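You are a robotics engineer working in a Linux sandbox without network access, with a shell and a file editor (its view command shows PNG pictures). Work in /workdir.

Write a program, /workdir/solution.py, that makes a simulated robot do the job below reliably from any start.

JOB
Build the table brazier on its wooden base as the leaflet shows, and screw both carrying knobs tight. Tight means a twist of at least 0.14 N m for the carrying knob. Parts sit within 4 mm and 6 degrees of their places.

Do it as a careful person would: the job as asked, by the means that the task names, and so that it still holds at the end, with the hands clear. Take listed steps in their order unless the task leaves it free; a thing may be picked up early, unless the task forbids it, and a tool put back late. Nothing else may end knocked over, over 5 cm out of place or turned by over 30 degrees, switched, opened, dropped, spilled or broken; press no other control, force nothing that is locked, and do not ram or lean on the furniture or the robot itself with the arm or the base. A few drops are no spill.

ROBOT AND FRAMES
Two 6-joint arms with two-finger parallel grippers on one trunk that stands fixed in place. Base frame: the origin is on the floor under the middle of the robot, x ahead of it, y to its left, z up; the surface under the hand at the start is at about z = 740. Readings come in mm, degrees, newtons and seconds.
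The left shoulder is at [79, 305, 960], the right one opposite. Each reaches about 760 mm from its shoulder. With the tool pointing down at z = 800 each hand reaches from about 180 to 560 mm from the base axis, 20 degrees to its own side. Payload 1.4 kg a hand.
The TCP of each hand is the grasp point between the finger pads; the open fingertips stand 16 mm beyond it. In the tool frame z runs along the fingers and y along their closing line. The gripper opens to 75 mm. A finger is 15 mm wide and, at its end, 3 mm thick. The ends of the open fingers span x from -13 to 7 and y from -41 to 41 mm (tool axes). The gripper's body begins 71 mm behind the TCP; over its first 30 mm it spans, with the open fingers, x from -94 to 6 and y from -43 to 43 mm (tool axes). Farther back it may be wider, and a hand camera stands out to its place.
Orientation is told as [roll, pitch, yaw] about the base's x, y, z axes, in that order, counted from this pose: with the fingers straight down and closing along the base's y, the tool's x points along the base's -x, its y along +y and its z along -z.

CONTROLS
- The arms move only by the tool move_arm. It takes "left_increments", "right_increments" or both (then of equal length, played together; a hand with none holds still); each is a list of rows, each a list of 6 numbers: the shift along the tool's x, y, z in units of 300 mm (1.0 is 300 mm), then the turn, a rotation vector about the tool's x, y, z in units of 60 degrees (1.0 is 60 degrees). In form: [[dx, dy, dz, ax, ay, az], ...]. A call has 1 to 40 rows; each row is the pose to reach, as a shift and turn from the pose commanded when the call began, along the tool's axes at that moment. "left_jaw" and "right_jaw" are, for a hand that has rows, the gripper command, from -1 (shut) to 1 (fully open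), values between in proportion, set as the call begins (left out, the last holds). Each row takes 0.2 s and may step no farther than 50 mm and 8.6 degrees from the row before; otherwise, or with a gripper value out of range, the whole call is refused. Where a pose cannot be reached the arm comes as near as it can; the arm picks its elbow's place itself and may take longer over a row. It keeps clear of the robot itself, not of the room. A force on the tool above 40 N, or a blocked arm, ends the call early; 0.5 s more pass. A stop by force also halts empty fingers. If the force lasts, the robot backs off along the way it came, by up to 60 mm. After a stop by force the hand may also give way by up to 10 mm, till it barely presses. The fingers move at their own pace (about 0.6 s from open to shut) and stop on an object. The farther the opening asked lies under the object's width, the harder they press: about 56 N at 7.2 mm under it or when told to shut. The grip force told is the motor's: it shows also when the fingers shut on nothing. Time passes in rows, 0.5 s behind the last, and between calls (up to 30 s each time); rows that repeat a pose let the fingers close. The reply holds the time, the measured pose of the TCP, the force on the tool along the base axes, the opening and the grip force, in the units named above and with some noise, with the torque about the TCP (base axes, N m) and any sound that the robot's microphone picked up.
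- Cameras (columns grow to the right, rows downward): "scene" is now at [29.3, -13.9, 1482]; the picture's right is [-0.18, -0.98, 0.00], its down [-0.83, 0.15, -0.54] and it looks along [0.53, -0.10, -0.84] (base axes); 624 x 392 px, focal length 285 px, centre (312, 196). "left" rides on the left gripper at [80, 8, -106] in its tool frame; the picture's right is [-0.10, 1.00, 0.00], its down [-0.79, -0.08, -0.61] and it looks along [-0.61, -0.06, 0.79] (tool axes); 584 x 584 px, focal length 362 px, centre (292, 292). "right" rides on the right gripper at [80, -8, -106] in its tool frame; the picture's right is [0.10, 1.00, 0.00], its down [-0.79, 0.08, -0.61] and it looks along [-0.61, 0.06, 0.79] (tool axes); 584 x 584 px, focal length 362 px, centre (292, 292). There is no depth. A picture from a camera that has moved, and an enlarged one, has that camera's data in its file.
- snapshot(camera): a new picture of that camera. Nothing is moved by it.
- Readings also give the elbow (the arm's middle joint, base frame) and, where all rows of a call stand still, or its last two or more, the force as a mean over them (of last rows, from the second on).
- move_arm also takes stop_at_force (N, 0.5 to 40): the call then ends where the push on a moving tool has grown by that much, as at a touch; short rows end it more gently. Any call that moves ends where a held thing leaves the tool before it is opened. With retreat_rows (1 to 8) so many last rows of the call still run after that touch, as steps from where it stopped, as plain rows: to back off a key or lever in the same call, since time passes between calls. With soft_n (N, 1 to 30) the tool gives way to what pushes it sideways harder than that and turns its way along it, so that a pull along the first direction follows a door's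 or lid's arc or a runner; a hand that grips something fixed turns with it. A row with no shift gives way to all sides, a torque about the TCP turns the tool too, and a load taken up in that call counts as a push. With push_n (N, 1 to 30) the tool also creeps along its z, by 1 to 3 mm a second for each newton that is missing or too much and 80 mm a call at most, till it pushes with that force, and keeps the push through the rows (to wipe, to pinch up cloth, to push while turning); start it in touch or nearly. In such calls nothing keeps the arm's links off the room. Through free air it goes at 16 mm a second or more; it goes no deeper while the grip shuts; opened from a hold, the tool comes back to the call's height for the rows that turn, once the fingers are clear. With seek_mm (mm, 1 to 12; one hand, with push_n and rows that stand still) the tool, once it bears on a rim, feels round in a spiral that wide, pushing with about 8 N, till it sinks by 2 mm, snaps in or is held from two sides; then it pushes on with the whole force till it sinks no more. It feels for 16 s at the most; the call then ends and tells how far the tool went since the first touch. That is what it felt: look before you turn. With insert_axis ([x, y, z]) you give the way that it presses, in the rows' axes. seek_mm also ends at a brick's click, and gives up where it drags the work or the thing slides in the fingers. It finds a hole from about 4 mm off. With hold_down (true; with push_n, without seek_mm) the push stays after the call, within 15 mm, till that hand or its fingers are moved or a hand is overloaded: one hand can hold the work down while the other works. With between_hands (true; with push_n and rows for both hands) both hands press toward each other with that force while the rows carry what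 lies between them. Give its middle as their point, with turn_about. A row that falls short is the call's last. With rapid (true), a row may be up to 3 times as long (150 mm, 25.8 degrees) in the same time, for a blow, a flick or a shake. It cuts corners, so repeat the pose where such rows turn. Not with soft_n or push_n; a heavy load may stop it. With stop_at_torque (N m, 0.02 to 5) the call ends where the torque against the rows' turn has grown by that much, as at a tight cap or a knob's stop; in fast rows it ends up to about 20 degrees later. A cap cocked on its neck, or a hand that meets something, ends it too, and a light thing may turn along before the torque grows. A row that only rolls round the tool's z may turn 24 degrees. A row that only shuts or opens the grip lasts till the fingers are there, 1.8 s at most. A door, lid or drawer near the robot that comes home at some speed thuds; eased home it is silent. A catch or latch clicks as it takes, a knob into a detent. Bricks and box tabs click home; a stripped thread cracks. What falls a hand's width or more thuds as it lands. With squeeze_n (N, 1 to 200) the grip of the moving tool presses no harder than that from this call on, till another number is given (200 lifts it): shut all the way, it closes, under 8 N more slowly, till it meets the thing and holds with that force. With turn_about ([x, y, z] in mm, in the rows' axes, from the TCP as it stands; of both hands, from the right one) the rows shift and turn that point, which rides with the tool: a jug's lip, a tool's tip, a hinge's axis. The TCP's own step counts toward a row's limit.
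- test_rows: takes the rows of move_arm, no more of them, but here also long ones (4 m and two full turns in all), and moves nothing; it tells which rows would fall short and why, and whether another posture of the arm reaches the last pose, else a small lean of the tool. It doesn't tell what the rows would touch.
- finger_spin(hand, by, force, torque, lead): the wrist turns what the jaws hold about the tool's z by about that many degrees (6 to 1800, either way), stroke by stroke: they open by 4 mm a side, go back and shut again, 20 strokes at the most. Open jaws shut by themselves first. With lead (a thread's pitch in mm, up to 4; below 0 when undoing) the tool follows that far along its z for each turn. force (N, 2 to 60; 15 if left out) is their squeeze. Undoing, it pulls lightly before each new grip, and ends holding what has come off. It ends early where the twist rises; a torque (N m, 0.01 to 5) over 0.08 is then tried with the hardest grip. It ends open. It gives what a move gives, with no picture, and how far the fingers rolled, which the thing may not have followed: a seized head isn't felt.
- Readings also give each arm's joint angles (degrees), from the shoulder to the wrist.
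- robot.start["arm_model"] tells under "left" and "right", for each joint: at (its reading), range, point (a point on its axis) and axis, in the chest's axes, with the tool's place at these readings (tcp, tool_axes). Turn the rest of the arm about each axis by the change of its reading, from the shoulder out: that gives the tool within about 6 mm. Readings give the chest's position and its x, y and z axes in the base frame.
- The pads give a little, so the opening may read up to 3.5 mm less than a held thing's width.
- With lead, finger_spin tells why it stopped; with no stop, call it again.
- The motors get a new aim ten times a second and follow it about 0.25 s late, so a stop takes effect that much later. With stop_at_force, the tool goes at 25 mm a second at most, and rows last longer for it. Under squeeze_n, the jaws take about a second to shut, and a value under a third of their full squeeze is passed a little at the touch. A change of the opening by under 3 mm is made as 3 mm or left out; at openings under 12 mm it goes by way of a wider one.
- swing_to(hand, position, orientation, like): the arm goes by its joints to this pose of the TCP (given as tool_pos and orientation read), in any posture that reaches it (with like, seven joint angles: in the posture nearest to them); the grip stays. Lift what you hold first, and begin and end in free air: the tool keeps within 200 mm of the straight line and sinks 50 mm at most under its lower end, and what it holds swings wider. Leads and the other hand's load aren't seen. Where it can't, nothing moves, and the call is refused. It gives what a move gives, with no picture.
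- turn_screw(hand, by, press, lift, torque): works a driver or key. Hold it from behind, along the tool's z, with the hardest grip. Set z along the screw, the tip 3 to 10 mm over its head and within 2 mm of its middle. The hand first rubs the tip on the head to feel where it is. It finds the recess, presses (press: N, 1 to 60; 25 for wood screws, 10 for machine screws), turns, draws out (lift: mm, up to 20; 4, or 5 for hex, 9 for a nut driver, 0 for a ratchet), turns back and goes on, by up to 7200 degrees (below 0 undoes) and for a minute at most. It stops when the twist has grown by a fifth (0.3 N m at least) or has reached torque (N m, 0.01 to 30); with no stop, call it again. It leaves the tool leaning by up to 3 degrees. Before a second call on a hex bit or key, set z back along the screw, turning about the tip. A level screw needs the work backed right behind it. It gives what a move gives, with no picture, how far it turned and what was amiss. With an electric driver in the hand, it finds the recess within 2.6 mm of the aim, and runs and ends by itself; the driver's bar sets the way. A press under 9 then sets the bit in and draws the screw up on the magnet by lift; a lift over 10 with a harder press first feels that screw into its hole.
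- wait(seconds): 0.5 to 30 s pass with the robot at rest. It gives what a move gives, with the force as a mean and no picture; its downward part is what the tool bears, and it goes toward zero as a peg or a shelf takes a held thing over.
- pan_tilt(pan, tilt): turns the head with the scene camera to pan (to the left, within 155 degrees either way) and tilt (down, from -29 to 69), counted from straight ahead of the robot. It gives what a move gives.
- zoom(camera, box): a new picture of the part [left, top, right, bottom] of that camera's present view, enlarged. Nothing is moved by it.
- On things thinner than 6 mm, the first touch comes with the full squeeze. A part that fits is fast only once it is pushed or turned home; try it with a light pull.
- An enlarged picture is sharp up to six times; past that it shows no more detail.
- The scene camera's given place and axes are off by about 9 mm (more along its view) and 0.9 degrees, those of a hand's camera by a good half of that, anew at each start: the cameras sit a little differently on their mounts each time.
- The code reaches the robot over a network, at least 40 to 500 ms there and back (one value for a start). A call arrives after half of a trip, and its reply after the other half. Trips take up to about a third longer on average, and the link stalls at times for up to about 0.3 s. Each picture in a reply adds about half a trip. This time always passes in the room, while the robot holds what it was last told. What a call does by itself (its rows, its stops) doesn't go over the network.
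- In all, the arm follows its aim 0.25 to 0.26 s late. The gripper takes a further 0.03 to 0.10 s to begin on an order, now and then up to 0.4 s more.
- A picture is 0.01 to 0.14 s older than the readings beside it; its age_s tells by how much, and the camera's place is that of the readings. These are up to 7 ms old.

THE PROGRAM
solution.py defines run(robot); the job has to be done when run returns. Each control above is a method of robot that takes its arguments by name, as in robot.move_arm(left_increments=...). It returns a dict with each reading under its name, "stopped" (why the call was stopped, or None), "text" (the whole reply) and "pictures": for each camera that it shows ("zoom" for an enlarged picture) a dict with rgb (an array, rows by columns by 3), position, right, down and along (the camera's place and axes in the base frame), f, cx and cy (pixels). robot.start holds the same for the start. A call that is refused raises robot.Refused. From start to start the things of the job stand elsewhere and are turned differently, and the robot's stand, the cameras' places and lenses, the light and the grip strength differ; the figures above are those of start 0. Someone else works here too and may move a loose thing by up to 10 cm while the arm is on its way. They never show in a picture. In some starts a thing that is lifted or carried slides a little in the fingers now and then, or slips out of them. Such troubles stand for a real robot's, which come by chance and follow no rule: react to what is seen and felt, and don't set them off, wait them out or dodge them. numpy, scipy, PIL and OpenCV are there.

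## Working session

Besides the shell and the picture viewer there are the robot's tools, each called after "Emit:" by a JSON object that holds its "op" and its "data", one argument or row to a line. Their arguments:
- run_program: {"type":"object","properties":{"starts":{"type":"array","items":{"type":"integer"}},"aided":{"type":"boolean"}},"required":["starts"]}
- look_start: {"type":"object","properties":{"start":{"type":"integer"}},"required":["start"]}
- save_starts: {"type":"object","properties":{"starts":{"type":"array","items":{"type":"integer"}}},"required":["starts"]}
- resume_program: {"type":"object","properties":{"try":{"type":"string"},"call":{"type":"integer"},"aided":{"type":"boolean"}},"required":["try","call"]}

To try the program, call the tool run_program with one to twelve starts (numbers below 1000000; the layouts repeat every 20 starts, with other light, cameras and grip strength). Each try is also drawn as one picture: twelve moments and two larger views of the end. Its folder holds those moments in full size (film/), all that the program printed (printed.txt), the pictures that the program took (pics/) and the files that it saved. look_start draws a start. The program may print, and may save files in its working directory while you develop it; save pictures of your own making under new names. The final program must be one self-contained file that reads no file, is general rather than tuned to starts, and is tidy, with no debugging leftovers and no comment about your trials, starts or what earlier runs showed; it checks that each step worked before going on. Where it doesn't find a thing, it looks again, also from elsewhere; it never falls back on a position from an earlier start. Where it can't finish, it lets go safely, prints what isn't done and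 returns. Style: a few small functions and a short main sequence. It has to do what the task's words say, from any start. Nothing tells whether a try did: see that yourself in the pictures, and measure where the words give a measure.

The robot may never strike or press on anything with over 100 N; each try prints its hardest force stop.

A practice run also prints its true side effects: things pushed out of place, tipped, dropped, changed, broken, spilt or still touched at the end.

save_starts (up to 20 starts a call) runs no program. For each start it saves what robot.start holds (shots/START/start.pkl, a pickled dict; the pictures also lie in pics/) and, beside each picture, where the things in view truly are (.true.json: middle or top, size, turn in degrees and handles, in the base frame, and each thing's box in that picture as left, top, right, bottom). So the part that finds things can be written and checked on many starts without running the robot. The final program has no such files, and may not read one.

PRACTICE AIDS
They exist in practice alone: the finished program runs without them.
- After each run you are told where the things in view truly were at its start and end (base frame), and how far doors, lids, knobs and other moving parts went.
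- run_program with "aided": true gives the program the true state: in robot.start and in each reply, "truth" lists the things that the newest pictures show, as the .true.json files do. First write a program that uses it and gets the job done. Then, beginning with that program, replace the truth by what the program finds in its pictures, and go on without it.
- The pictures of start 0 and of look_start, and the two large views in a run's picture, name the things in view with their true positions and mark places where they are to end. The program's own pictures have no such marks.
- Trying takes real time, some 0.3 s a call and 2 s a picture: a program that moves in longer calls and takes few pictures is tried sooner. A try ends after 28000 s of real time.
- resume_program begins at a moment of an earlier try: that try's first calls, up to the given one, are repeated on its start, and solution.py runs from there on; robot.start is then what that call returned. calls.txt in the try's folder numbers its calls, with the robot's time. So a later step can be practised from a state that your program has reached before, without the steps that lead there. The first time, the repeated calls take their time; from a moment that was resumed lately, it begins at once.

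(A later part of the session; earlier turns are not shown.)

```bash
cd /workdir; cat src/c_fitting.py src/d_world.py
```

```text
# ---------------------------------------------------------------- fitting a shape to a picture

EDGE = 3.2


def edge_strength(across, along, tint):
    if any(tint):
        return np.maximum(0, -across @ np.float32(tint) - 0.7 * np.abs(along @ np.float32(tint)))
    return np.sqrt(np.maximum(0, (across * across - along * along) @ np.ones(3, np.float32)))


def pixel(image, uv):
    h, w = image.shape[-2:]
    return np.clip(uv[..., 1] + 0.5, 0, h - 1).astype(int), np.clip(uv[..., 0] + 0.5, 0, w - 1).astype(int)


def heading(normal):
    """Which of 16 directions an edge faces."""
    return np.rint(np.arctan2(normal[..., 1], normal[..., 0]) * 8 / np.pi).astype(int) % 16


class View:
    """A picture as brightness, warmth and greenness, with a mask of what the robot hides."""

    def __init__(self, picture, arm=None):
        self.arm, self.f = arm, picture["f"]
        self.centre = np.array([picture["cx"], picture["cy"]]) - 0.5
        u, _, vt = np.linalg.svd(np.array([picture[k] for k in ("right", "down", "along")]).T)
        self.told = pose(picture["position"], u @ vt)
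        r, g, b = cv2.GaussianBlur(np.float32(picture["rgb"]), (0, 0), 0.7).transpose(2, 0, 1)
        light = (r + g + b) / 3 + 6
        self.tone = np.dstack([light, (r - b) / light, (g - (r + b) / 2) / light])
        gradient = np.stack([cv2.Sobel(self.tone, cv2.CV_32F, 1 - k, k) for k in (0, 1)])
        gradient[..., 1:] *= light[..., None]
        grain = np.maximum(1.5 * np.median(np.abs(gradient[:, ::3, ::3]), axis=(0, 1, 2)), 2)
        self.gradient = gradient / np.float32(grain)
        self.mask = np.pad(np.zeros(np.array(light.shape) - 8, np.uint8), 4, constant_values=1)
        self.maps = {}

    def project(self, points):
        return points[..., :2] / np.maximum(points[..., 2:], 1) * self.f + self.centre

    def covered(self, solids, M, border=5):
        """The mask with these solids, at pose M before the camera, added to it."""
        mask = self.mask.copy()
        for corners in solids:
            points = move(M, corners)
            hull = cv2.convexHull(self.project(points).clip(-2e4, 2e4).astype(np.int32))
            cv2.fillConvexPoly(mask, hull, 1)
            cv2.polylines(mask, [hull], True, 1, 2 * border + 1)
        return mask

    def edge_distances(self, tint):
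        """For 16 directions, each pixel's distance from the nearest edge that faces that way."""
        if tint not in self.maps:
            maps = []
            for angle in np.arange(8) * np.pi / 8:
                c, s = np.float32([np.cos(angle), np.sin(angle)])
                kernel = np.zeros((7, 7), np.float32)
                for k in range(-3, 4):
                    kernel[3 + round(k * c), 3 - round(k * s)] += 1 / 7
                across, along = (cv2.filter2D(self.gradient[0] * p + self.gradient[1] * q, -1, kernel)
                                 for p, q in ((c, s), (-s, c)))
                step = np.array([round(s * 1.2), round(c * 1.2)])
                for sign in (1, -1) if any(tint) else (1,):
                    r = edge_strength(sign * across, along, tint)
                    edge = (r > EDGE) & (r >= np.roll(r, step, (0, 1))) & (r >= np.roll(r, -step, (0, 1)))
                    maps.append(np.uint8(cv2.distanceTransform(np.uint8(~edge), cv2.DIST_L2, 3).clip(0, 250)))
            self.maps[tint] = np.array(maps[::2] + maps[1::2] if any(tint) else maps + maps)
        return self.maps[tint]


class Outline:
    """The edge samples of a shape at pose M that the camera sees past a screen of other solids."""

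    def __init__(self, view, shape, M, mask, screen):
        e, eye = shape.edges, inv(M)[:3, 3]
        facing1, facing2 = (((eye - e["at"]) * e[face]).sum(1) > 0 for face in ("face1", "face2"))
        rim, crease = facing1 != facing2, facing1 & ((e["face1"] * e["face2"]).sum(1) < 0.8)
        X = move(M, e["at"])
        k = np.flatnonzero((rim | crease) & (X[:, 2] > 15) & (mask[pixel(mask, view.project(X))] == 0))
        k = k[~shape.hides(eye, e["at"][k])]
        if screen:
            k = k[~screen.hides(eye, e["at"][k])]
        e, X, rim = e[k], X[k], rim[k]
        self.view, self.at, self.uv, self.tint = view, e["at"], view.project(X), e["tint"] * rim[:, None]
        along = view.project(X + e["along"] @ M[:3, :3].T) - self.uv
        length = norm(along, axis=1) + 1e-9
        normal = along[:, ::-1] * (1, -1) / length[:, None]
        outward = view.project(X + 0.1 * (e["face1"] + e["face2"]) @ M[:3, :3].T) - self.uv
        self.normal = normal * np.where((outward * normal).sum(1) < 0, -1, 1)[:, None]
        scale = view.f / X[:, 2]
        self.weight = (e["weight"] * np.minimum(1, 1.3 * length / scale) * np.minimum(1, scale)
                       * np.where(rim, 1, 0.5) * (1 + self.tint.any(1)))
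        g = np.c_[self.normal, -(self.normal * X[:, :2]).sum(1) / X[:, 2]] * scale[:, None]
        self.slope = np.c_[g @ M[:3, :3], np.radians(np.cross(X - M[:3, 3], g)) @ M[:3, :3]]

    def scan(self, reach):
        """Offsets and strengths of the picture's edges across each sample."""
        offsets = np.arange(-reach, reach + 0.25, 0.5)
        normal = np.float32(self.normal)
        tangent = normal[:, ::-1] * np.float32([1, -1])
        lines = [np.float32((self.uv + tangent * k)[:, None] + normal[:, None] * offsets[:, None]) for k in range(-3, 4)]
        gx, gy = (sum(cv2.remap(g, p, None, cv2.INTER_CUBIC) for p in lines) / 7 for g in self.view.gradient)
        across, along = (gx * d[:, :1, None] + gy * d[:, 1:, None] for d in (normal, tangent))
        r = np.zeros(across.shape[:2])
        for tint in np.unique(self.tint, axis=0):
            k = (self.tint == tint).all(1)
            r[k] = edge_strength(across[k], along[k], tint)
        peak = r == maximum_filter1d(r, 3, axis=1)
        peak[:, [0, -1]] = False
        before, after = np.roll(r, 1, 1), np.roll(r, -1, 1)
        fraction = np.clip(0.5 * (after - before) / np.maximum(2 * r - before - after, 1e-9), -0.5, 0.5)
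        strength = peak * r ** 4 / (r ** 4 + EDGE ** 4) * np.sqrt(r / (maximum_filter1d(r, 11, axis=1) + 1e-9))
        return offsets + 0.5 * fraction, strength


def guesses(view, shape, M, cov, mask, screen):
    """The best few of many random poses round M, by the outline's distance from edges."""
    line = Outline(view, shape, M, 0 * mask, screen)
    J = line.slope[mask[pixel(mask, line.uv)] == 0]
    blur = np.median(np.sqrt(((J @ cov) * J).sum(1))) if len(J) > 2 else 0
    if cov[0, 0] > 30 * cov[1, 1]:
        return [M @ shift(x) for x in np.linspace(-2.4, 2.4, 13) * np.sqrt(cov[0, 0])]
    if blur < 1.2:
        return [M]
    rng = np.random.default_rng(0)
    near = line.weight * (np.abs(line.uv - np.array(mask.shape[::-1]) / 2) < 380).all(1)
    k = rng.choice(len(near), 300, p=near / near.sum())
    tints, kind = np.unique(line.tint[k], axis=0, return_inverse=True)
    maps = np.concatenate([view.edge_distances(tuple(t)) for t in tints])
    maps[:, mask > 0] = 255
    layer = kind.ravel() * 16 + heading(line.normal[k])
    root = np.linalg.cholesky(cov)
    metric, Z = root.T @ J.T @ J @ root / len(J), np.zeros((1, 6))
    for i, width in enumerate(np.geomspace(max(blur / 2.5, 1.5), 1.2, 7)):
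        step = 0.8 * np.linalg.cholesky(np.linalg.inv(np.eye(6) + metric / (1.5 * width) ** 2)) if i else 1.3 * np.eye(6)
        Z = np.r_[Z, Z[rng.integers(len(Z), size=1500)] + rng.normal(size=(1500, 6)) @ step.T]
        x = Z @ root.T
        points = line.at[k] @ Rotation.from_rotvec(-x[:, 3:], degrees=True).as_matrix() + x[:, None, :3]
        distance = maps[(layer, *pixel(mask, view.project(move(M, points))))]
        reward = np.exp(-0.5 * (np.arange(256) / width) ** 2)
        reward[255] = reward[distance].sum() / max(1, (distance < 255).sum())
        score = 80 * reward[distance].sum(1) / max(30, (distance < 255).sum(1).mean()) - 0.5 * (Z * Z).sum(1)
        ranked, Z = Z[np.argsort(-score)[:400]], np.zeros((0, 6))
        for z in ranked:
            if len(Z) < 30 and ((((Z - z) @ metric) * (Z - z)).sum(1) > width ** 2).all():
                Z = np.r_[Z, [z]]
    return [M @ twist(root @ z) for z in Z[:3]]


def refine(view, shape, M, expected, cov, mask, screen):
    """Draws the outline onto the nearest edges; gives score, pose, covariance and share matched."""
    known = np.linalg.inv(cov)
    for widths in ((2, 2, 1.5, 1.5, 1.2), (1.2, 1, 1), (0.8, 0.8, 0.8)):
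        line = Outline(view, shape, M, mask, screen)
        if line.weight.sum() < 8:
            return -np.inf, expected, cov, 0.0
        offset, strength = line.scan(3 * widths[0] + 1)
        J, prior, x = line.slope, between(M, expected), np.zeros(6)
        for width in widths:
            pull = strength * np.exp(-0.5 * ((offset - (J @ x)[:, None]) / width) ** 2)
            total = pull.sum(1) + 1e-9
            matched = line.weight * total / (total + 0.3)
            weighted = J.T * matched / (6 * width ** 2)
            information = weighted @ J + known
            x = np.linalg.solve(information, weighted @ ((pull * offset).sum(1) / total) + known @ prior)
        M = M @ twist(x)
    share = matched.sum() / line.weight.sum()
    return 100 * share - 0.5 * (x - prior) @ known @ (x - prior), M, np.linalg.inv(information), share


def fit(view, shape, M, cov, mask, screen=None):
    """Pose before the camera, its covariance and the share of the outline found, for a shape expected at M."""
    results = [refine(view, shape, G, M, cov, mask, screen) for G in guesses(view, shape, M, cov, mask, screen)]
    return max(results, key=lambda result: result[0])[1:]


# ---------------------------------------------------------------- what is known of the things

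FOUND, CLEARLY_FOUND = 0.33, 0.48  # shares of an outline that have to show in a picture
ROW_UNITS = (300, 300, 300, 60, 60, 60)


class Body:
    """A thing on the table (no holder), in or on another thing, or in a hand. origin: where it stood
    before it was slid. source: the holder and the place it was taken from. lost: where it came away
    from what held it. fallen: the covariance of its pose, if it lies anyhow."""

    def __init__(self, name, shape, size, bottom=0.0):
        self.name, self.shape, self.holder, self.rel = name, shape, None, np.eye(4)
        self.slot = self.origin = self.source = self.lost = self.fallen = None
        self.half, self.middle = np.array(size) / 2, np.array([0, 0, bottom + size[2] / 2])
        grid = [np.linspace(-h, h, int(h / 12) + 2) for h in self.half[:2]]
        self.points = box(*grid, (-self.half[2], self.half[2])) + self.middle

    def gap(self, T, points):
        """Distance of the points from this body's box, if it stood at T."""
        return (np.abs(move(inv(T), points) - self.middle) - self.half).max(-1)


class World:
    """The things, and a Kalman filter over their places, the joints' offsets and the head camera's error."""

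    def __init__(self, robot):
        self.robot, self.bodies = robot, []
        self.x = np.zeros(18)
        self.cov = spread(*[1.5, 1.5, 1.5, 2, 1.5, 2.5] * 2, 6, 6, 9, 0.6, 0.6, 0.6)
        self.arms = {side: Arm(self, side) for side in (1, -1)}
        self.overview = self.base = self.table = None

    def add(self, body):
        body.slot = np.arange(3) + len(self.x)
        self.x, self.cov = np.r_[self.x, 0, 0, 0], np.pad(self.cov, (0, 3))
        self.bodies.append(body)
        return body

    def put(self, body, T, doubt=5.0):
        """Notes that the body stands on the table near T."""
        body.holder, body.rel, body.fallen = None, np.eye(4), None
        self.x[body.slot] = T[0, 3], T[1, 3], yaw_of(T)
        self.cov[body.slot] = self.cov[:, body.slot] = 0
        self.cov[body.slot, body.slot] = np.square([doubt, doubt, doubt / 2])

    def lay(self, part, T, cov=spread(20, 20, 20, 9, 9, 9)):
        """Notes that the part has come away from what held it and lies anyhow near T."""
        if isinstance(part.holder, Body):
            part.source = part.holder, part.rel
        part.lost = T if part.holder or part.lost is None else part.lost
        self.put(part, T)
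        part.rel, part.fallen, part.done = inv(self.pose(part)) @ T, cov, False

    def pose(self, body, x=None):
        if body.holder is None:
            return on_table(*(self.x if x is None else x)[body.slot]) @ body.rel
        return (body.holder.pose if isinstance(body.holder, Arm) else self.pose(body.holder)) @ body.rel

    def contents(self, holder):
        return [body for body in self.bodies if body.holder is holder]

    def model(self, body, without=None):
        return sum((part.shape.placed(part.rel) for part in self.contents(body) if part is not without), body.shape)

    def scene(self, without):
        shapes = [self.model(body).placed(self.pose(body)) for body in self.contents(None) if body is not without]
        return sum(shapes[1:], shapes[0])

    def gap(self, points, without=()):
        """Distance of the points from everything that is not in a hand."""
        others = [body for body in self.bodies if body not in without and not isinstance(body.holder, Arm)]
        return np.min([body.gap(self.pose(body), points) for body in others], 0)

    def move(self, ways, **jaws):
        """Leads one or both hands through their poses; gives the reason of a stop, if any."""
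        commands = {arm: [arm.command_for(T) for T in way] for arm, way in ways.items()}
        rows = {arm.name + "_increments": [(between(arm.command, T) / ROW_UNITS).tolist() for T in way]
                for arm, way in commands.items()}
        try:
            reply = self.robot.move_arm(**rows, **jaws)
        except self.robot.Refused as refusal:
            return str(refusal)
        for arm, way in commands.items():
            arm.command = way[-1]
            arm.note(reply)
        return reply["stopped"]

    def camera(self, view, x=None):
        x, arm = self.x if x is None else x, view.arm
        if not arm:
            return view.told @ twist(x[12:18])
        return forward(arm.side, joints(arm.side, view.told @ arm.told_mount) + x[arm.slot]) @ inv(arm.mount)

    def hands_away(self, but=()):
        for arm in self.arms.values():
            if arm not in but:
                arm.go_home()

    def head_view(self, reply):
        view = View(*reply["pictures"].values())
        for arm in self.arms.values():
            view.mask = view.covered(arm.solids(), inv(self.camera(view)))
        return view

    def look_over(self, pan=0, tilt=56):
        self.robot.pan_tilt(pan=pan, tilt=tilt)
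        self.overview = self.head_view(self.robot.snapshot(camera="scene"))

    def in_sight(self, body, T):
        """Whether the head would see the greater part of a body at T."""
        view = self.overview
        return view.mask[pixel(view.mask, view.project(move(inv(self.camera(view)) @ T, body.points)))].mean() < 0.4

    def zoom(self, T, radius):
        """An enlarged picture from the head of what lies round T."""
        centre = (inv(self.camera(self.overview)) @ T)[:3, 3]
        size = np.array(self.overview.mask.shape[::-1])
        half = size / 2 * np.clip(self.overview.f * radius / centre[2] / (0.36 * size[0]), 1 / 6, 1)
        middle = np.clip(self.overview.project(centre), half, size - half)
        return self.head_view(self.robot.zoom(camera="scene", box=[round(v) for v in np.r_[middle - half, middle + half]]))

    def measure(self, view, body, doubt=1.0, without=None, least=FOUND):
        """Fits a body on the table to the picture; gives its pose as seen from there."""
        used = np.r_[view.arm.slot if view.arm else 12 + np.arange(6), body.slot]

        def expected(dx):
            x = self.x.copy()
            x[used] += dx
            return inv(self.camera(view, x)) @ self.pose(body, x)

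        before = self.cov.copy()
        before[body.slot, body.slot] += np.square([doubt, doubt, doubt / 3])
        M, H = expected(np.zeros(9)), slope(expected, 9)
        cov = H @ before[np.ix_(used, used)] @ H.T + spread(0.3, 0.3, 0.5, 0.1, 0.1, 0.1)
        if view.arm:
            tool = view.arm.mount
            play = slope(lambda d: tool @ twist(d) @ inv(tool) @ M, 6)
            cov += play @ spread(1.2, 1.2, 1.2, 0.4, 0.4, 0.4) @ play.T * (4 if view.arm.load else 1)
        mask = view.covered(without.shape.solids, M @ without.rel) if without else view.mask
        fitted, left, share = fit(view, self.model(body, without), M, cov, mask)
        if share < least:
            raise Trouble(f"the {body.name} is not where it was expected")
        gain = before[:, used] @ H.T @ np.linalg.inv(cov)
        self.x, self.cov = self.x + gain @ between(M, fitted), before - gain @ (cov - left) @ gain.T
        return self.camera(view) @ fitted

    def locate(self, view, part, doubt=1.0):
        """The pose of a part on the table, in a rack or on the base, as seen from this view."""
        if part.holder:
            return self.locate_in(view, self.measure(view, part.holder, doubt), part, part.play)
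        if part.fallen is None:
            return self.measure(view, part, doubt, least=CLEARLY_FOUND)
        camera = self.camera(view)
        M, _, share = fit(view, part.shape, inv(camera) @ self.pose(part), part.fallen, view.mask)
        if share < FOUND:
            raise Trouble(f"a fallen {part.name} is not where it was expected")
        self.lay(part, camera @ M, part.fallen)
        return camera @ M

    def locate_in(self, view, T, part, play, least=FOUND):
        """Fits a part that may lie off by `play` in its holder, which is seen at T."""
        holder, camera = part.holder, self.camera(view)
        screen = self.model(holder, without=part).placed(inv(part.rel))
        M, _, share = fit(view, part.shape, inv(camera) @ T @ part.rel, spread(*play), view.mask, screen)
        if share < least:
            self.lay(part, T @ part.rel)
            raise Trouble(f"a {part.name} is not on the {holder.name}")
        part.rel = inv(T) @ camera @ M
        return camera @ M


# ---------------------------------------------------------------- an arm

class Arm:
    """Moves the hand to true poses: joint offsets come from the filter, sag from the readings."""

    def __init__(self, world, side):
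        self.world, self.side, self.name = world, side, "left" if side > 0 else "right"
        self.slot = np.arange(6) + (0 if side > 0 else 6)
        self.command, self.calibrated = None, False
        self.note(world.robot.start)
        self.mount = self.told_mount = inv(View(world.robot.start["pictures"][self.name]).told) @ self.told
        self.home = shift(250, 480 * side, 950) @ turn("z", 20 * side) @ DOWN

    @property
    def pose(self):
        return forward(self.side, joints(self.side, self.told) + self.world.x[self.slot])

    @property
    def load(self):
        return next(iter(self.world.contents(self)), None)

    def note(self, reply):
        axes = Rotation.from_euler("xyz", reply[self.name + "_orientation"], degrees=True).as_matrix()
        self.told, self.width = pose(reply[self.name + "_tool_pos"], axes) @ DOWN, reply[self.name + "_width"]
        self.torque = reply[self.name + "_wrist_torque"][2]
        cut_short = reply.get("stopped") or f"{self.name} hand out of reach" in reply["text"]
        if self.command is None or cut_short or norm(between(self.command, self.told)[:3]) > 80:
            self.command, self.bias = self.told, np.zeros(6)

    def angles(self, T):
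        return joints(self.side, T) - self.world.x[self.slot]

    def freedom(self, T):
        """Degrees that the tightest joint has left at this pose."""
        q, true = self.angles(T), joints(self.side, T)
        return min((q - JOINT_LOW).min(), (JOINT_HIGH - q).min(), true[2] - JOINT_LOW[2] + 2)

    def drawn_in(self, T):
        """The pose, drawn toward the shoulder as far as is needed to reach it."""
        inward = (hub(self.side) - T[:3, 3]) * (1, 1, 0)
        options = (pose(inward / norm(inward) * d) @ T for d in range(0, 200, 4))
        return next((option for option in options if self.freedom(option) >= 0), T)

    def solids(self):
        places, ball = joint_places(self.side, joints(self.side, self.pose)), block(50, 50, -50, 50)
        hand = finger_solids(self.width) + [block(50, 75, -170, -60) - (44, 0, 0), np.r_[HAND_CAMERA, [(0, 0, -130)]]]
        return [np.r_[a + ball, b + ball] for a, b in zip(places, places[1:])] + [move(self.pose, s) for s in hand]

    def command_for(self, T):
        return forward(self.side, self.angles(T)) @ twist(self.bias)

    def aim(self, roll=0.0):
        """The true pose that the present command stands for, or the command rolled by some degrees."""
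        told = self.command @ turn("z", roll) @ inv(twist(self.bias))
        return forward(self.side, joints(self.side, told) + self.world.x[self.slot])

    def follow(self, poses, opening=None):
        jaw = {} if opening is None else {self.name + "_jaw": opening / 37.5 - 1}
        if stopped := self.world.move({self: poses[:40]}, **jaw):
            raise Trouble(f"the {self.name} arm stopped: {stopped}")
        if poses[40:]:
            self.follow(steps(self.aim(), poses[40], 30) + poses[41:])

    def line(self, T, step=15.0):
        self.follow(steps(self.aim(), T, step) + [T])

    def settle(self, T, tolerance=1.0, points=((0, 0, 0),), step=15.0):
        """Goes to T and corrects until these points of the tool are there."""
        self.line(T, step)
        for _ in range(8):
            error = (move(self.pose, points) - move(T, points)) * (1, 1, 0.5)
            if norm(error, axis=1).max() < tolerance:
                return
            bias = self.bias + 0.7 * between(self.pose, T)
            self.bias = np.clip(bias, (-20, -20, -28, -5, -5, -5), (20, 20, 14, 5, 5, 5))
            self.follow(steps(self.aim(), T, 30))
        if norm(between(self.pose, T)[:3]) > 7:
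            raise Trouble(f"something is in the way of the {self.name} hand")

    def jaws(self, opening):
        self.follow([self.aim()] * 4, opening)

    def roll(self, angles, opening=None):
        self.follow([self.aim(angle) for angle in angles], opening)

    def grips(self, width):
        return max(0.8, width - 4.5) < self.width < width + 2.5

    def travel(self, T):
        """Rises as far as things on the way demand, crosses over and comes down to T."""
        start, T = self.aim(), self.drawn_in(T)
        q0, q1 = joints(self.side, start), joints(self.side, T)
        n = int(max(np.abs(q1 - q0).sum() / 7, norm(T[:3, 3] - start[:3, 3]) / 22)) + 1
        way = [forward(self.side, q0 + (q1 - q0) * k / n) for k in range(n + 1)]
        points = hand_points(self.width)
        if self.load:
            points = np.r_[points, move(self.load.rel, self.load.points)]
        height = min(start[2, 3], T[2, 3])
        while True:
            raised = [shift(z=max(0, height - W[2, 3])) @ W for W in way]
            swept = np.vstack([move(W, points) for W in raised])
            if min(self.world.gap(swept).min(), swept[:, 2].min() - TABLE) > 16:
                break
            height += 8
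        corners = [start] + [self.drawn_in(W) for W in raised] + [T]
        self.follow([W for A, B in zip(corners, corners[1:]) for W in steps(A, B, 30, 7.5)] + [T])

    def relax(self):
        """Stops pressing on whatever the hand touches."""
        self.bias = np.zeros(6)
        self.line(self.pose)

    def go_home(self):
        if norm(between(self.aim(), self.home)) > 40:
            self.travel(self.home)

    def look(self):
        view = View(*self.world.robot.snapshot(camera=self.name)["pictures"].values(), self)
        self.told = view.told @ self.told_mount
        view.mask = view.covered(finger_solids(self.width) + [GRIPPER_BODY], self.mount)
        return view

    def find_camera(self):
        """Measures where the hand's camera sits from the outline of the fingers."""
        cov = spread(5, 5, 6, 0.35, 0.35, 0.35)
        for opening in (75, 45, 20, 60):
            self.jaws(opening)
            view = View(*self.world.robot.snapshot(camera=self.name)["pictures"].values(), self)
            mask = view.covered([GRIPPER_BODY], self.mount, 10)
            M, left, share = fit(view, shape_of((DARK, finger_solids(self.width)), spacing=2), self.mount, cov, mask)
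            if share > FOUND:
                self.mount, cov = M, left + spread(0.3, 0.3, 0.3, 0.01, 0.01, 0.01)
```

```bash
cd /workdir; cat src/e_search.py; cat src/hooks.py
```

```text
# ---------------------------------------------------------------- searching the table

CELL = 3.0
MAP_X, MAP_Y = np.arange(100, 820, CELL), np.arange(-750, 750, CELL)


def from_above(world, height):
    """The head's picture laid flat on a level over the table: log brightness, warmth and greenness
    against the table's own colour."""
    view = world.overview
    points = box(MAP_X, MAP_Y, [TABLE + height]).reshape(len(MAP_X), len(MAP_Y), 3)
    uv = np.float32(view.project(move(inv(world.camera(view)), points)))
    tone = cv2.remap(view.tone, uv, None, cv2.INTER_LINEAR, borderMode=cv2.BORDER_REPLICATE)
    tone[..., 0] = np.log(tone[..., 0])
    return np.moveaxis(tone - np.median(tone[60:180, 100:400], axis=(0, 1)), 2, 0)


def ramp(values, zero, one):
    return np.clip((values - zero) / (one - zero), 0, 1)


def spots(score, inside, around, yaws):
    """Poses, best first, where the score is high in the rectangles `inside` and low in the rest of `around`."""
    reach = int(norm(around) / CELL) + 1
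    grid = box(*[np.arange(-reach, reach + 1) * CELL] * 2, [0]).reshape(2 * reach + 1, -1, 3)
    matches = []
    for yaw in yaws:
        x, y = np.abs(move(turn("z", -yaw), grid)).transpose(2, 0, 1)[:2]
        high = np.any([(x0 <= x) & (x <= x1) & (y <= y1) for x0, x1, y1 in inside], 0)
        low = (x <= around[0]) & (y <= around[1]) & ~high
        matches.append(cv2.filter2D(np.float32(score), -1, np.float32(high / high.sum() - low / low.sum())))
    best, which = np.max(matches, 0), np.argmax(matches, 0)
    found = []
    while best.max() > 0.2 and len(found) < 8:
        i, j = np.unravel_index(best.argmax(), best.shape)
        found.append(on_table(MAP_X[i], MAP_Y[j], yaws[which[i, j]]))
        cv2.circle(best, (int(j), int(i)), int(1.3 * min(around) / CELL), 0, -1)
    return found


def candidates(world, body):
    """Poses at which the colours suggest this kind of thing."""
    light, warm, green = from_above(world, {"carrying knob": 28, "plate rack": 45}.get(body.name, 22))
    across = range(-180, 0, 4)
    if body.name == "base":
        return spots(ramp(warm, 0.1, 0.6), [(120, 175, 96)], (195, 116), across)
    if body.name == "bar rack":
        return spots(ramp(warm, 0.05, 0.4), [(0, 80, 112)], (110, 135), across)
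    if body.name == "plate rack":
        plates = spots(ramp(green, 0.08, 0.25), [(0, 120, 35)], (150, 70), across)
        return [T @ turn("z", flip) @ shift(y=-46) for T in plates for flip in (0, 180)]
    if body.name == "firebrick":
        return spots(ramp(warm, 0.05, 0.3) * ramp(green, -0.04, 0), [(0, 48, 27)], (60, 39), range(-180, 0, 6))
    return spots(ramp(warm, 0.05, 0.25) * ramp(light, 0.3, -0.1), [(0, 15, 15)], (30, 30), [0])


def stand_as_seen(world, view, knob):
    """Sets the knob's model on its foot or on its head, whichever matches the picture better."""
    M, shares = inv(world.camera(view)) @ world.pose(knob), {}
    for upturned in (False, True):
        knob.stand(upturned)
        shares[upturned] = fit(view, knob.shape, M, spread(8, 8, 1, 0.1, 0.1, 0.1), view.mask)[2]
    knob.stand(max(shares, key=shares.get))


def find(world, body, known, least):
    """Looks for a thing where it was last, then where the colours suggest it, clear of the known things."""
    last, fallen = world.pose(body), body.fallen
    for T in [on_table(*world.x[body.slot])] * bool(world.table) + candidates(world, body):
        centre = move(T, [(0, 0, 10)])
        if any(other.gap(world.pose(other), centre)[0] < 8 for other in known) or not world.in_sight(body, T):
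            continue
        world.put(body, T, doubt=18 if body.name == "plate rack" else 7)
        view = world.zoom(T, body.half.max() + 30)
        if body.name == KNOB:
            stand_as_seen(world, view, body)
        with suppress(Trouble):
            world.measure(view, body, least=least if isinstance(body, Part) else FOUND)
            return True
        world.put(body, last)
    if fallen is not None:
        world.lay(body, last)
    return False


def find_seated(world, part):
    """Looks for a lost part in the place it came from and in the one it was meant for, if it was lost there."""
    last, source = part.lost, part.source
    for holder, place in source, (world.base, part.place):
        if holder and norm((world.pose(holder) @ place - last)[:2, 3]) < 45:
            view = world.zoom(world.pose(holder) @ place, 150)
            with suppress(Trouble):
                T = world.measure(view, holder)
                part.holder, part.rel = holder, place
                world.locate_in(view, T, part, (10,) + part.play[1:], least=0.45)
                part.fallen, part.done = None, holder is world.base and part.name != KNOB
                return True
    world.lay(part, last)
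    part.source, part.lost = source, last
    return False


def view_of_loss(world, part):
    """A picture of where the part was lost, the other things as one shape, and their outline in it."""
    view, others = world.zoom(part.lost @ pose(part.middle), part.half[0] + 130), world.scene(without=part)
    return view, others, Outline(view, others, inv(world.camera(view)), view.mask, None)


def resting_axes(others, places):
    """Points along the axes of bars that have come to rest at these places (x, y, yaw) on the other things."""
    heights = np.full((500, 800), TABLE, np.float32)
    for corners in sorted(others.solids, key=lambda solid: solid[:, 2].max()):
        cv2.fillConvexPoly(heights, cv2.convexHull(np.int32(corners[:, 1::-1] / 2 + (400.5, 0.5))), corners[:, 2].max())
    along, slants = np.linspace(-120, 120, 61, dtype=np.float32), np.linspace(-0.8, 0.8, 65)
    x, y = (places[:, k, None] + f(np.radians(places[:, 2:])) * along for k, f in enumerate((np.cos, np.sin)))
    below = cv2.dilate(heights, np.ones((2, 2)))[pixel(heights, np.dstack([y / 2 + 400, x / 2]))]
    middles = np.array([(below - np.float32(np.tan(slant)) * along)[:, np.abs(along) <= 122 * np.cos(slant)].max(1)
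                        for slant in slants])
    slant, yaw = slants[middles.argmin(0)], np.radians(places[:, 2])
    axis = np.c_[np.cos(slant) * np.cos(yaw), np.cos(slant) * np.sin(yaw), np.sin(slant)]
    return np.c_[places[:, :2], middles.min(0) + 5][:, None] + axis[:, None] * along[::2, None]


def find_fallen_bar(world, bar):
    """Tries many ways in which a lost bar may have come to rest, for the one with new edges along both its sides."""
    view, others, known = view_of_loss(world, bar)
    distances, camera, last = view.edge_distances(PLAIN).copy(), world.camera(view), bar.lost
    for uv, layer, k in ((uv, layer, k) for uv, layer in zip(known.uv, heading(known.normal)) for k in (-1, 0, 1)):
        cv2.circle(distances[(layer + k) % 8], np.int32(uv.round()), 5, 255, -1)
    distances[:, view.mask > 0] = 99
    rng = np.random.default_rng()
    places = (*last[:2, 3], yaw_of(last)) + rng.normal(size=(100000, 3)) * (55, 55, 45)
    for width in (3, 2.5, 2, 1.5, 1.2, 1, 1):
        places = places[places[:, 0] > world.table[0] + 25]
        axes = resting_axes(others, places)
        X = move(inv(camera), axes)
        uv = view.project(X)
        across = (uv[:, -1:] - uv[:, :1])[..., ::-1] * (1, -1)
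        length = norm(across, axis=2)
        beside = [pixel(view.mask, uv + across / length[..., None] * side * view.f / X[..., 2:]) for side in (5, -5, 14, -14)]
        distance = np.array([distances[(heading(across) % 8, *at)] for at in beside])
        near = np.exp(-0.5 * (distance / (1.5 * width)) ** 2)
        seen = np.where((distance[:2] == 255).any(0), 0.3, near[:2].min(0) - 0.6 * near[2:].mean(0))
        top = np.argsort(-((seen - 0.3) * length).sum(1))[:5000]
        top = top[np.sort(np.unique(places[top] // (20, 20, 8), axis=0, return_index=True)[1])][:300]
        seen = seen[top] * ~others.hides(camera[:3, 3], axes[top].reshape(-1, 3)).reshape(len(top), -1)
        order = np.argsort(-((seen - 0.3) * length[top]).sum(1))[:100]
        best, share, places = axes[top[order[0]]], seen[order[0]].mean(), places[top[order]]
        places = np.r_[places, np.repeat(places, 150, 0) + rng.normal(size=(150 * len(places), 3)) * (1.5, 1.5, 0.6) * width]
    if share > 0.55:
        x, y, z = best[-1] - best[0]
        yaw, slant = np.degrees([np.arctan2(y, x), np.arctan2(z, np.hypot(x, y))])
        world.lay(bar, pose(best.mean(0)) @ turn("z", yaw) @ turn("y", -slant), spread(0.5, 4, 0.5, 0.1, 0.2, 2))
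    world.dbg = share
    return share > 0.55


def find_fallen(world, part):
    """Fits a lost brick or plate from many poses below the place where it was lost."""
    view, others, known = view_of_loss(world, part)
    last, camera, mask, rng, fits = part.lost, world.camera(view), view.mask.copy(), np.random.default_rng(), []
    for uv in known.uv:
        cv2.circle(mask, np.int32(uv.round()), 2, 1, -1)
    for _ in range(40):
        angles = rng.normal(size=3) * (15 if part.name == BRICK else 35, 12, 10)
        centre = on_table(*move(last, part.middle)[:2], yaw_of(last)) @ shift(z=rng.uniform(5, last[2, 3] - TABLE + 25))
        guess = inv(camera) @ centre @ twist(np.r_[0, 0, 0, angles]) @ pose(-part.middle)
        M, left, share = fit(view, part.shape, guess, spread(25, 25, 15, 7, 7, 6), mask)
        shown = Outline(view, part.shape, M, mask, others.placed(inv(camera @ M))).weight.sum()
        fits.append((share * np.sqrt(shown / (Outline(view, part.shape, M, 0 * mask, None).weight.sum() + 1)), camera @ M, left))
    share, T, left = max(fits, key=lambda result: result[0])
    if share > 0.4:
        world.lay(part, T, left + spread(4, 4, 4, 1.5, 1.5, 1.5))
    return share > 0.4


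def find_any(world, body, known, least):
    if body.fallen is not None:
        finder = find_fallen_bar if body.name == BAR else find_fallen
        if find_seated(world, body) or body.name != KNOB and finder(world, body):
            return True
    return body.name not in (END_PLATE, SIDE_PLATE, BAR) and find(world, body, known, least)


def search(world, bodies):
    """Finds these things, turning the head to other sides for those that don't show."""
    missing = list(bodies)
    for pan, tilt in ((0, 56), (22, 52), (-22, 52), (0, 67), (0, 44)):
        world.look_over(pan, tilt)
        for body in missing[:]:
            known = [b for b in world.bodies if b not in missing and b.holder not in missing]
            if find_any(world, body, known, CLEARLY_FOUND if tilt > 44 else FOUND):
                missing.remove(body)
        if not missing:
            return
    raise Trouble(f"no {missing[0].name} is to be seen")


def table_edges(world):
    """Front, right and left edge of the table: the first long lines beyond the things on it."""
    tone = from_above(world, 0)
    points = np.vstack([move(world.pose(body), body.points) for body in world.bodies])
    (i0, i1), (j0, j1) = (np.searchsorted(axis, (v.min(), v.max())) for axis, v in zip((MAP_X, MAP_Y), points.T))
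    along_x, along_y = (norm(np.roll(tone, 2, axis) - np.roll(tone, -2, axis), axis=0) for axis in (1, 2))
    front = np.flatnonzero(np.median(along_x[:i0, j0:j1], axis=1) > 0.12)
    sides = np.flatnonzero(np.median(along_y[i0:i1], axis=0) > 0.1)
    return (MAP_X[max(front, default=i0)], MAP_Y[max(sides[sides < j0], default=j0)],
            MAP_Y[min(sides[sides > j1], default=j1)])




# ================= development hooks (not part of the final program)
import pickle, time, traceback, functools
from PIL import Image
np.set_printoptions(precision=1, suppress=True, linewidth=200)
_LOG = open("log.txt", "w"); _S = dict(calls=0, t=0, pic=0, world=None, fit=0, truth={})
import builtins
def log(*a): builtins.print(f"[{_S['calls']} {_S['t']:.0f}]", *a, file=_LOG, flush=True)
class _Robot:
    def __init__(s, r): s._r = r; s.start = r.start; s.Refused = r.Refused
    def __getattr__(s, k):
        f = getattr(s._r, k)
        def call(**kw):
            r = f(**kw); _S["calls"] += 1; _S["t"] = r.get("time_s", _S["t"]); _S["reply"] = r
            if r.get("stopped"): log("STOP", r["stopped"])
            for l in r["text"].split("\n"):
                if any(w in l for w in ("sound", "heard", "thud", "click", "crack", "short", "slip")): log("TEXT", l[:200])
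            if r.get("truth"): _S["truth"] = r["truth"]
            return r
        return call
_vinit = View.__init__
def _vi(self, picture, arm=None): _vinit(self, picture, arm); self.rgb = picture["rgb"]; self.n = _S["calls"]
View.__init__ = _vi
_fit = fit
def fit(view, shape, M, cov, mask, screen=None):
    t = time.process_time(); r = _fit(view, shape, M, cov, mask, screen); _S["fit"] += 1
    line = Outline(view, shape, r[0], mask, screen)
    im = np.uint8(255 * np.clip(view.rgb / 255 * 1.3, 0, 1) ** .8); im[mask > 0] = im[mask > 0] * (.7, .7, 1)
    for p in Outline(view, shape, M, mask, screen).uv[::3]: im[pixel(mask, p)] = (255, 0, 0)
    for p in line.uv: im[pixel(mask, p)] = (0, 255, 0)
    cv2.putText(im, f"{_S['fit']} {r[2]:.2f}", (4, 16), 0, .6, (255, 255, 0), 1)
    if SAVE: Image.fromarray(im).save(f"f{_S['fit']:03d}.jpg", quality=88)
    log(f"   fit {_S['fit']} n={len(shape.solids)} share {r[2]:.2f} w {line.weight.sum():.0f} d", between(M, r[0]), "sd", np.sqrt(np.diag(r[1])), f"{time.process_time() - t:.1f}s")
    return r
SAVE = True
def _name(a): return a.name if hasattr(a, "name") else (np.r_[a[:3, 3], yaw_of(a)].round() if getattr(a, "shape", 0) == (4, 4) else round(a, 1) if isinstance(a, (int, float)) else "")
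def _wrap(f, after=None):
    @functools.wraps(f)
    def g(*a, **k):
        log(f.__name__, *[_name(x) for x in a])
        try: r = f(*a, **k)
        except Trouble as e: log("  TROUBLE in", f.__name__, e); raise
        if after: log("  ->", f.__name__, *after(r, *a))
        return r
    return g
import sys, types, zlib, base64, io, copyreg
class _P(pickle.Pickler):
    def persistent_id(s, o):
        if isinstance(o, type) and o.__name__ in ("World", "Arm", "Body", "Part", "Shape", "View"): return o.__name__
        if isinstance(o, _Robot): return "robot"
        if isinstance(o, View): return "none"
class _U(pickle.Unpickler):
    def persistent_load(s, k): return _S["robot"] if k == "robot" else None if k == "none" else globals()[k]
def _save(tag):
    b = io.BytesIO(); _P(b, 1).dump(_S["world"])
    open(f"state_{_S['calls']}.pkl", "wb").write(zlib.compress(b.getvalue())); log("CHECKPOINT", tag, _S["calls"])
def _load(robot, blob, calls):
    _S["robot"] = robot; _S["calls"] = calls
    w = _S["world"] = _U(io.BytesIO(zlib.decompress(base64.b64decode(blob)))).load()
    for p in w.bodies:
        p.__dict__.setdefault("lost", None)
        if "fallen" not in p.__dict__:
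            p.fallen = None; p.__dict__.setdefault("source", None)
            if p.holder is None: p.rel = np.eye(4)
    return w
_settle = Arm.settle
def _st(self, T, tolerance=1.0, points=((0, 0, 0),), step=15.0):
    n = _S["calls"]; _settle(self, T, tolerance, points, step)
    log(f"   settle {_S['calls'] - n} err", between(T, self.pose), "bias", self.bias, "q", self.angles(T).round())
Arm.settle = _st
_winit = World.__init__
def _wi(self, robot): _winit(self, robot); _S["world"] = self
World.__init__ = _wi
find = _wrap(find, lambda r, w, b, *a: [r, _name(w.pose(b))])
_ff = lambda r, w, b: [r, move(w.pose(b), b.middle), round(yaw_of(w.pose(b))), round(lean_of(w.pose(b))), getattr(w, "dbg", 0) * 100]
find_fallen = _wrap(find_fallen, _ff); find_fallen_bar = _wrap(find_fallen_bar, _ff); find_seated = _wrap(find_seated, lambda r, w, b: [r]); survey = _wrap(survey); table_edges = _wrap(table_edges, lambda r, w: [np.array(r)])
calibrate = _wrap(calibrate, lambda r, w, a: [w.x[a.slot], np.sqrt(np.diag(w.cov))[a.slot], between(a.told_mount, a.mount)])
pick = _wrap(pick, lambda r, w, a, *_: [a.width, between(DOWN, a.load.rel)])
set_down = _wrap(set_down); slide = _wrap(slide, lambda r, w, b, *a: [_name(w.pose(b))]); bring_rack = _wrap(bring_rack)
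lower = _wrap(lower, lambda r, a, b, p, *_: [round(r, 1), between(b @ p, a.pose @ a.load.rel), "aim", p[:2, 3]])
insert = _wrap(insert)
_mount = _wrap(mount, lambda r, w, p: [min((between(p.place @ S, p.rel) for S in p.turns), key=norm)])
def mount(w, p): _save(p.name); return _mount(w, p)
_tighten = _wrap(tighten, lambda r, w, p: [r, between(p.place, p.rel)])
def tighten(w, p): _save("tighten"); return _tighten(w, p)
turn_upright = _wrap(turn_upright); put_back = _wrap(put_back)
_recover = _wrap(free_hands)
def free_hands(w):
    _save("recover"); _S["recovers"] = _S.get("recovers", 0) + 1
    if _S["recovers"] > MAXREC: raise KeyboardInterrupt("too many setbacks")
    return _recover(w)
MAXREC = 4
_bring_base = bring_base
def bring_base(w): _save("bring_base"); return _bring_base(w)
_return_racks = _wrap(return_racks)
def return_racks(w): _save("return_racks"); return _return_racks(w)
is_tight = _wrap(is_tight, lambda r, a, idle: [r, "lag", round(roll_lag(a), 2), "T", a.torque, "idle", idle.round(2).tolist(), a.width])
crooked_bars = _wrap(crooked_bars, lambda r, w, t: [len(r), np.array([b.rel[:3, 3] - b.place[:3, 3] for b in parts_of(w, BAR)]).T.round(1).tolist()])
_follow = Arm.follow
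def _fo(self, poses, opening=None):
    _follow(self, poses, opening)
    if opening == 29.7: log("   stroke", round(roll_lag(self), 2), self.torque, self.width, _S["reply"][self.name + "_grip_force"], round(yaw_of(poses[0] @ DOWN)), round(yaw_of(poses[-1] @ DOWN)))
Arm.follow = _fo
_print = print
def print(*a, **k):
    _print(*a, **k)
    if "file" not in k: log("PRINT", *a)
_run = run
def run(robot):
    robot = _Robot(robot)
    try: RESUME(_load(robot, BLOB, CALLS)) if "RESUME" in globals() else _run(robot)
    except (Exception, KeyboardInterrupt): traceback.print_exc(limit=-3); log(traceback.format_exc())
    log("cpu", time.process_time())
```

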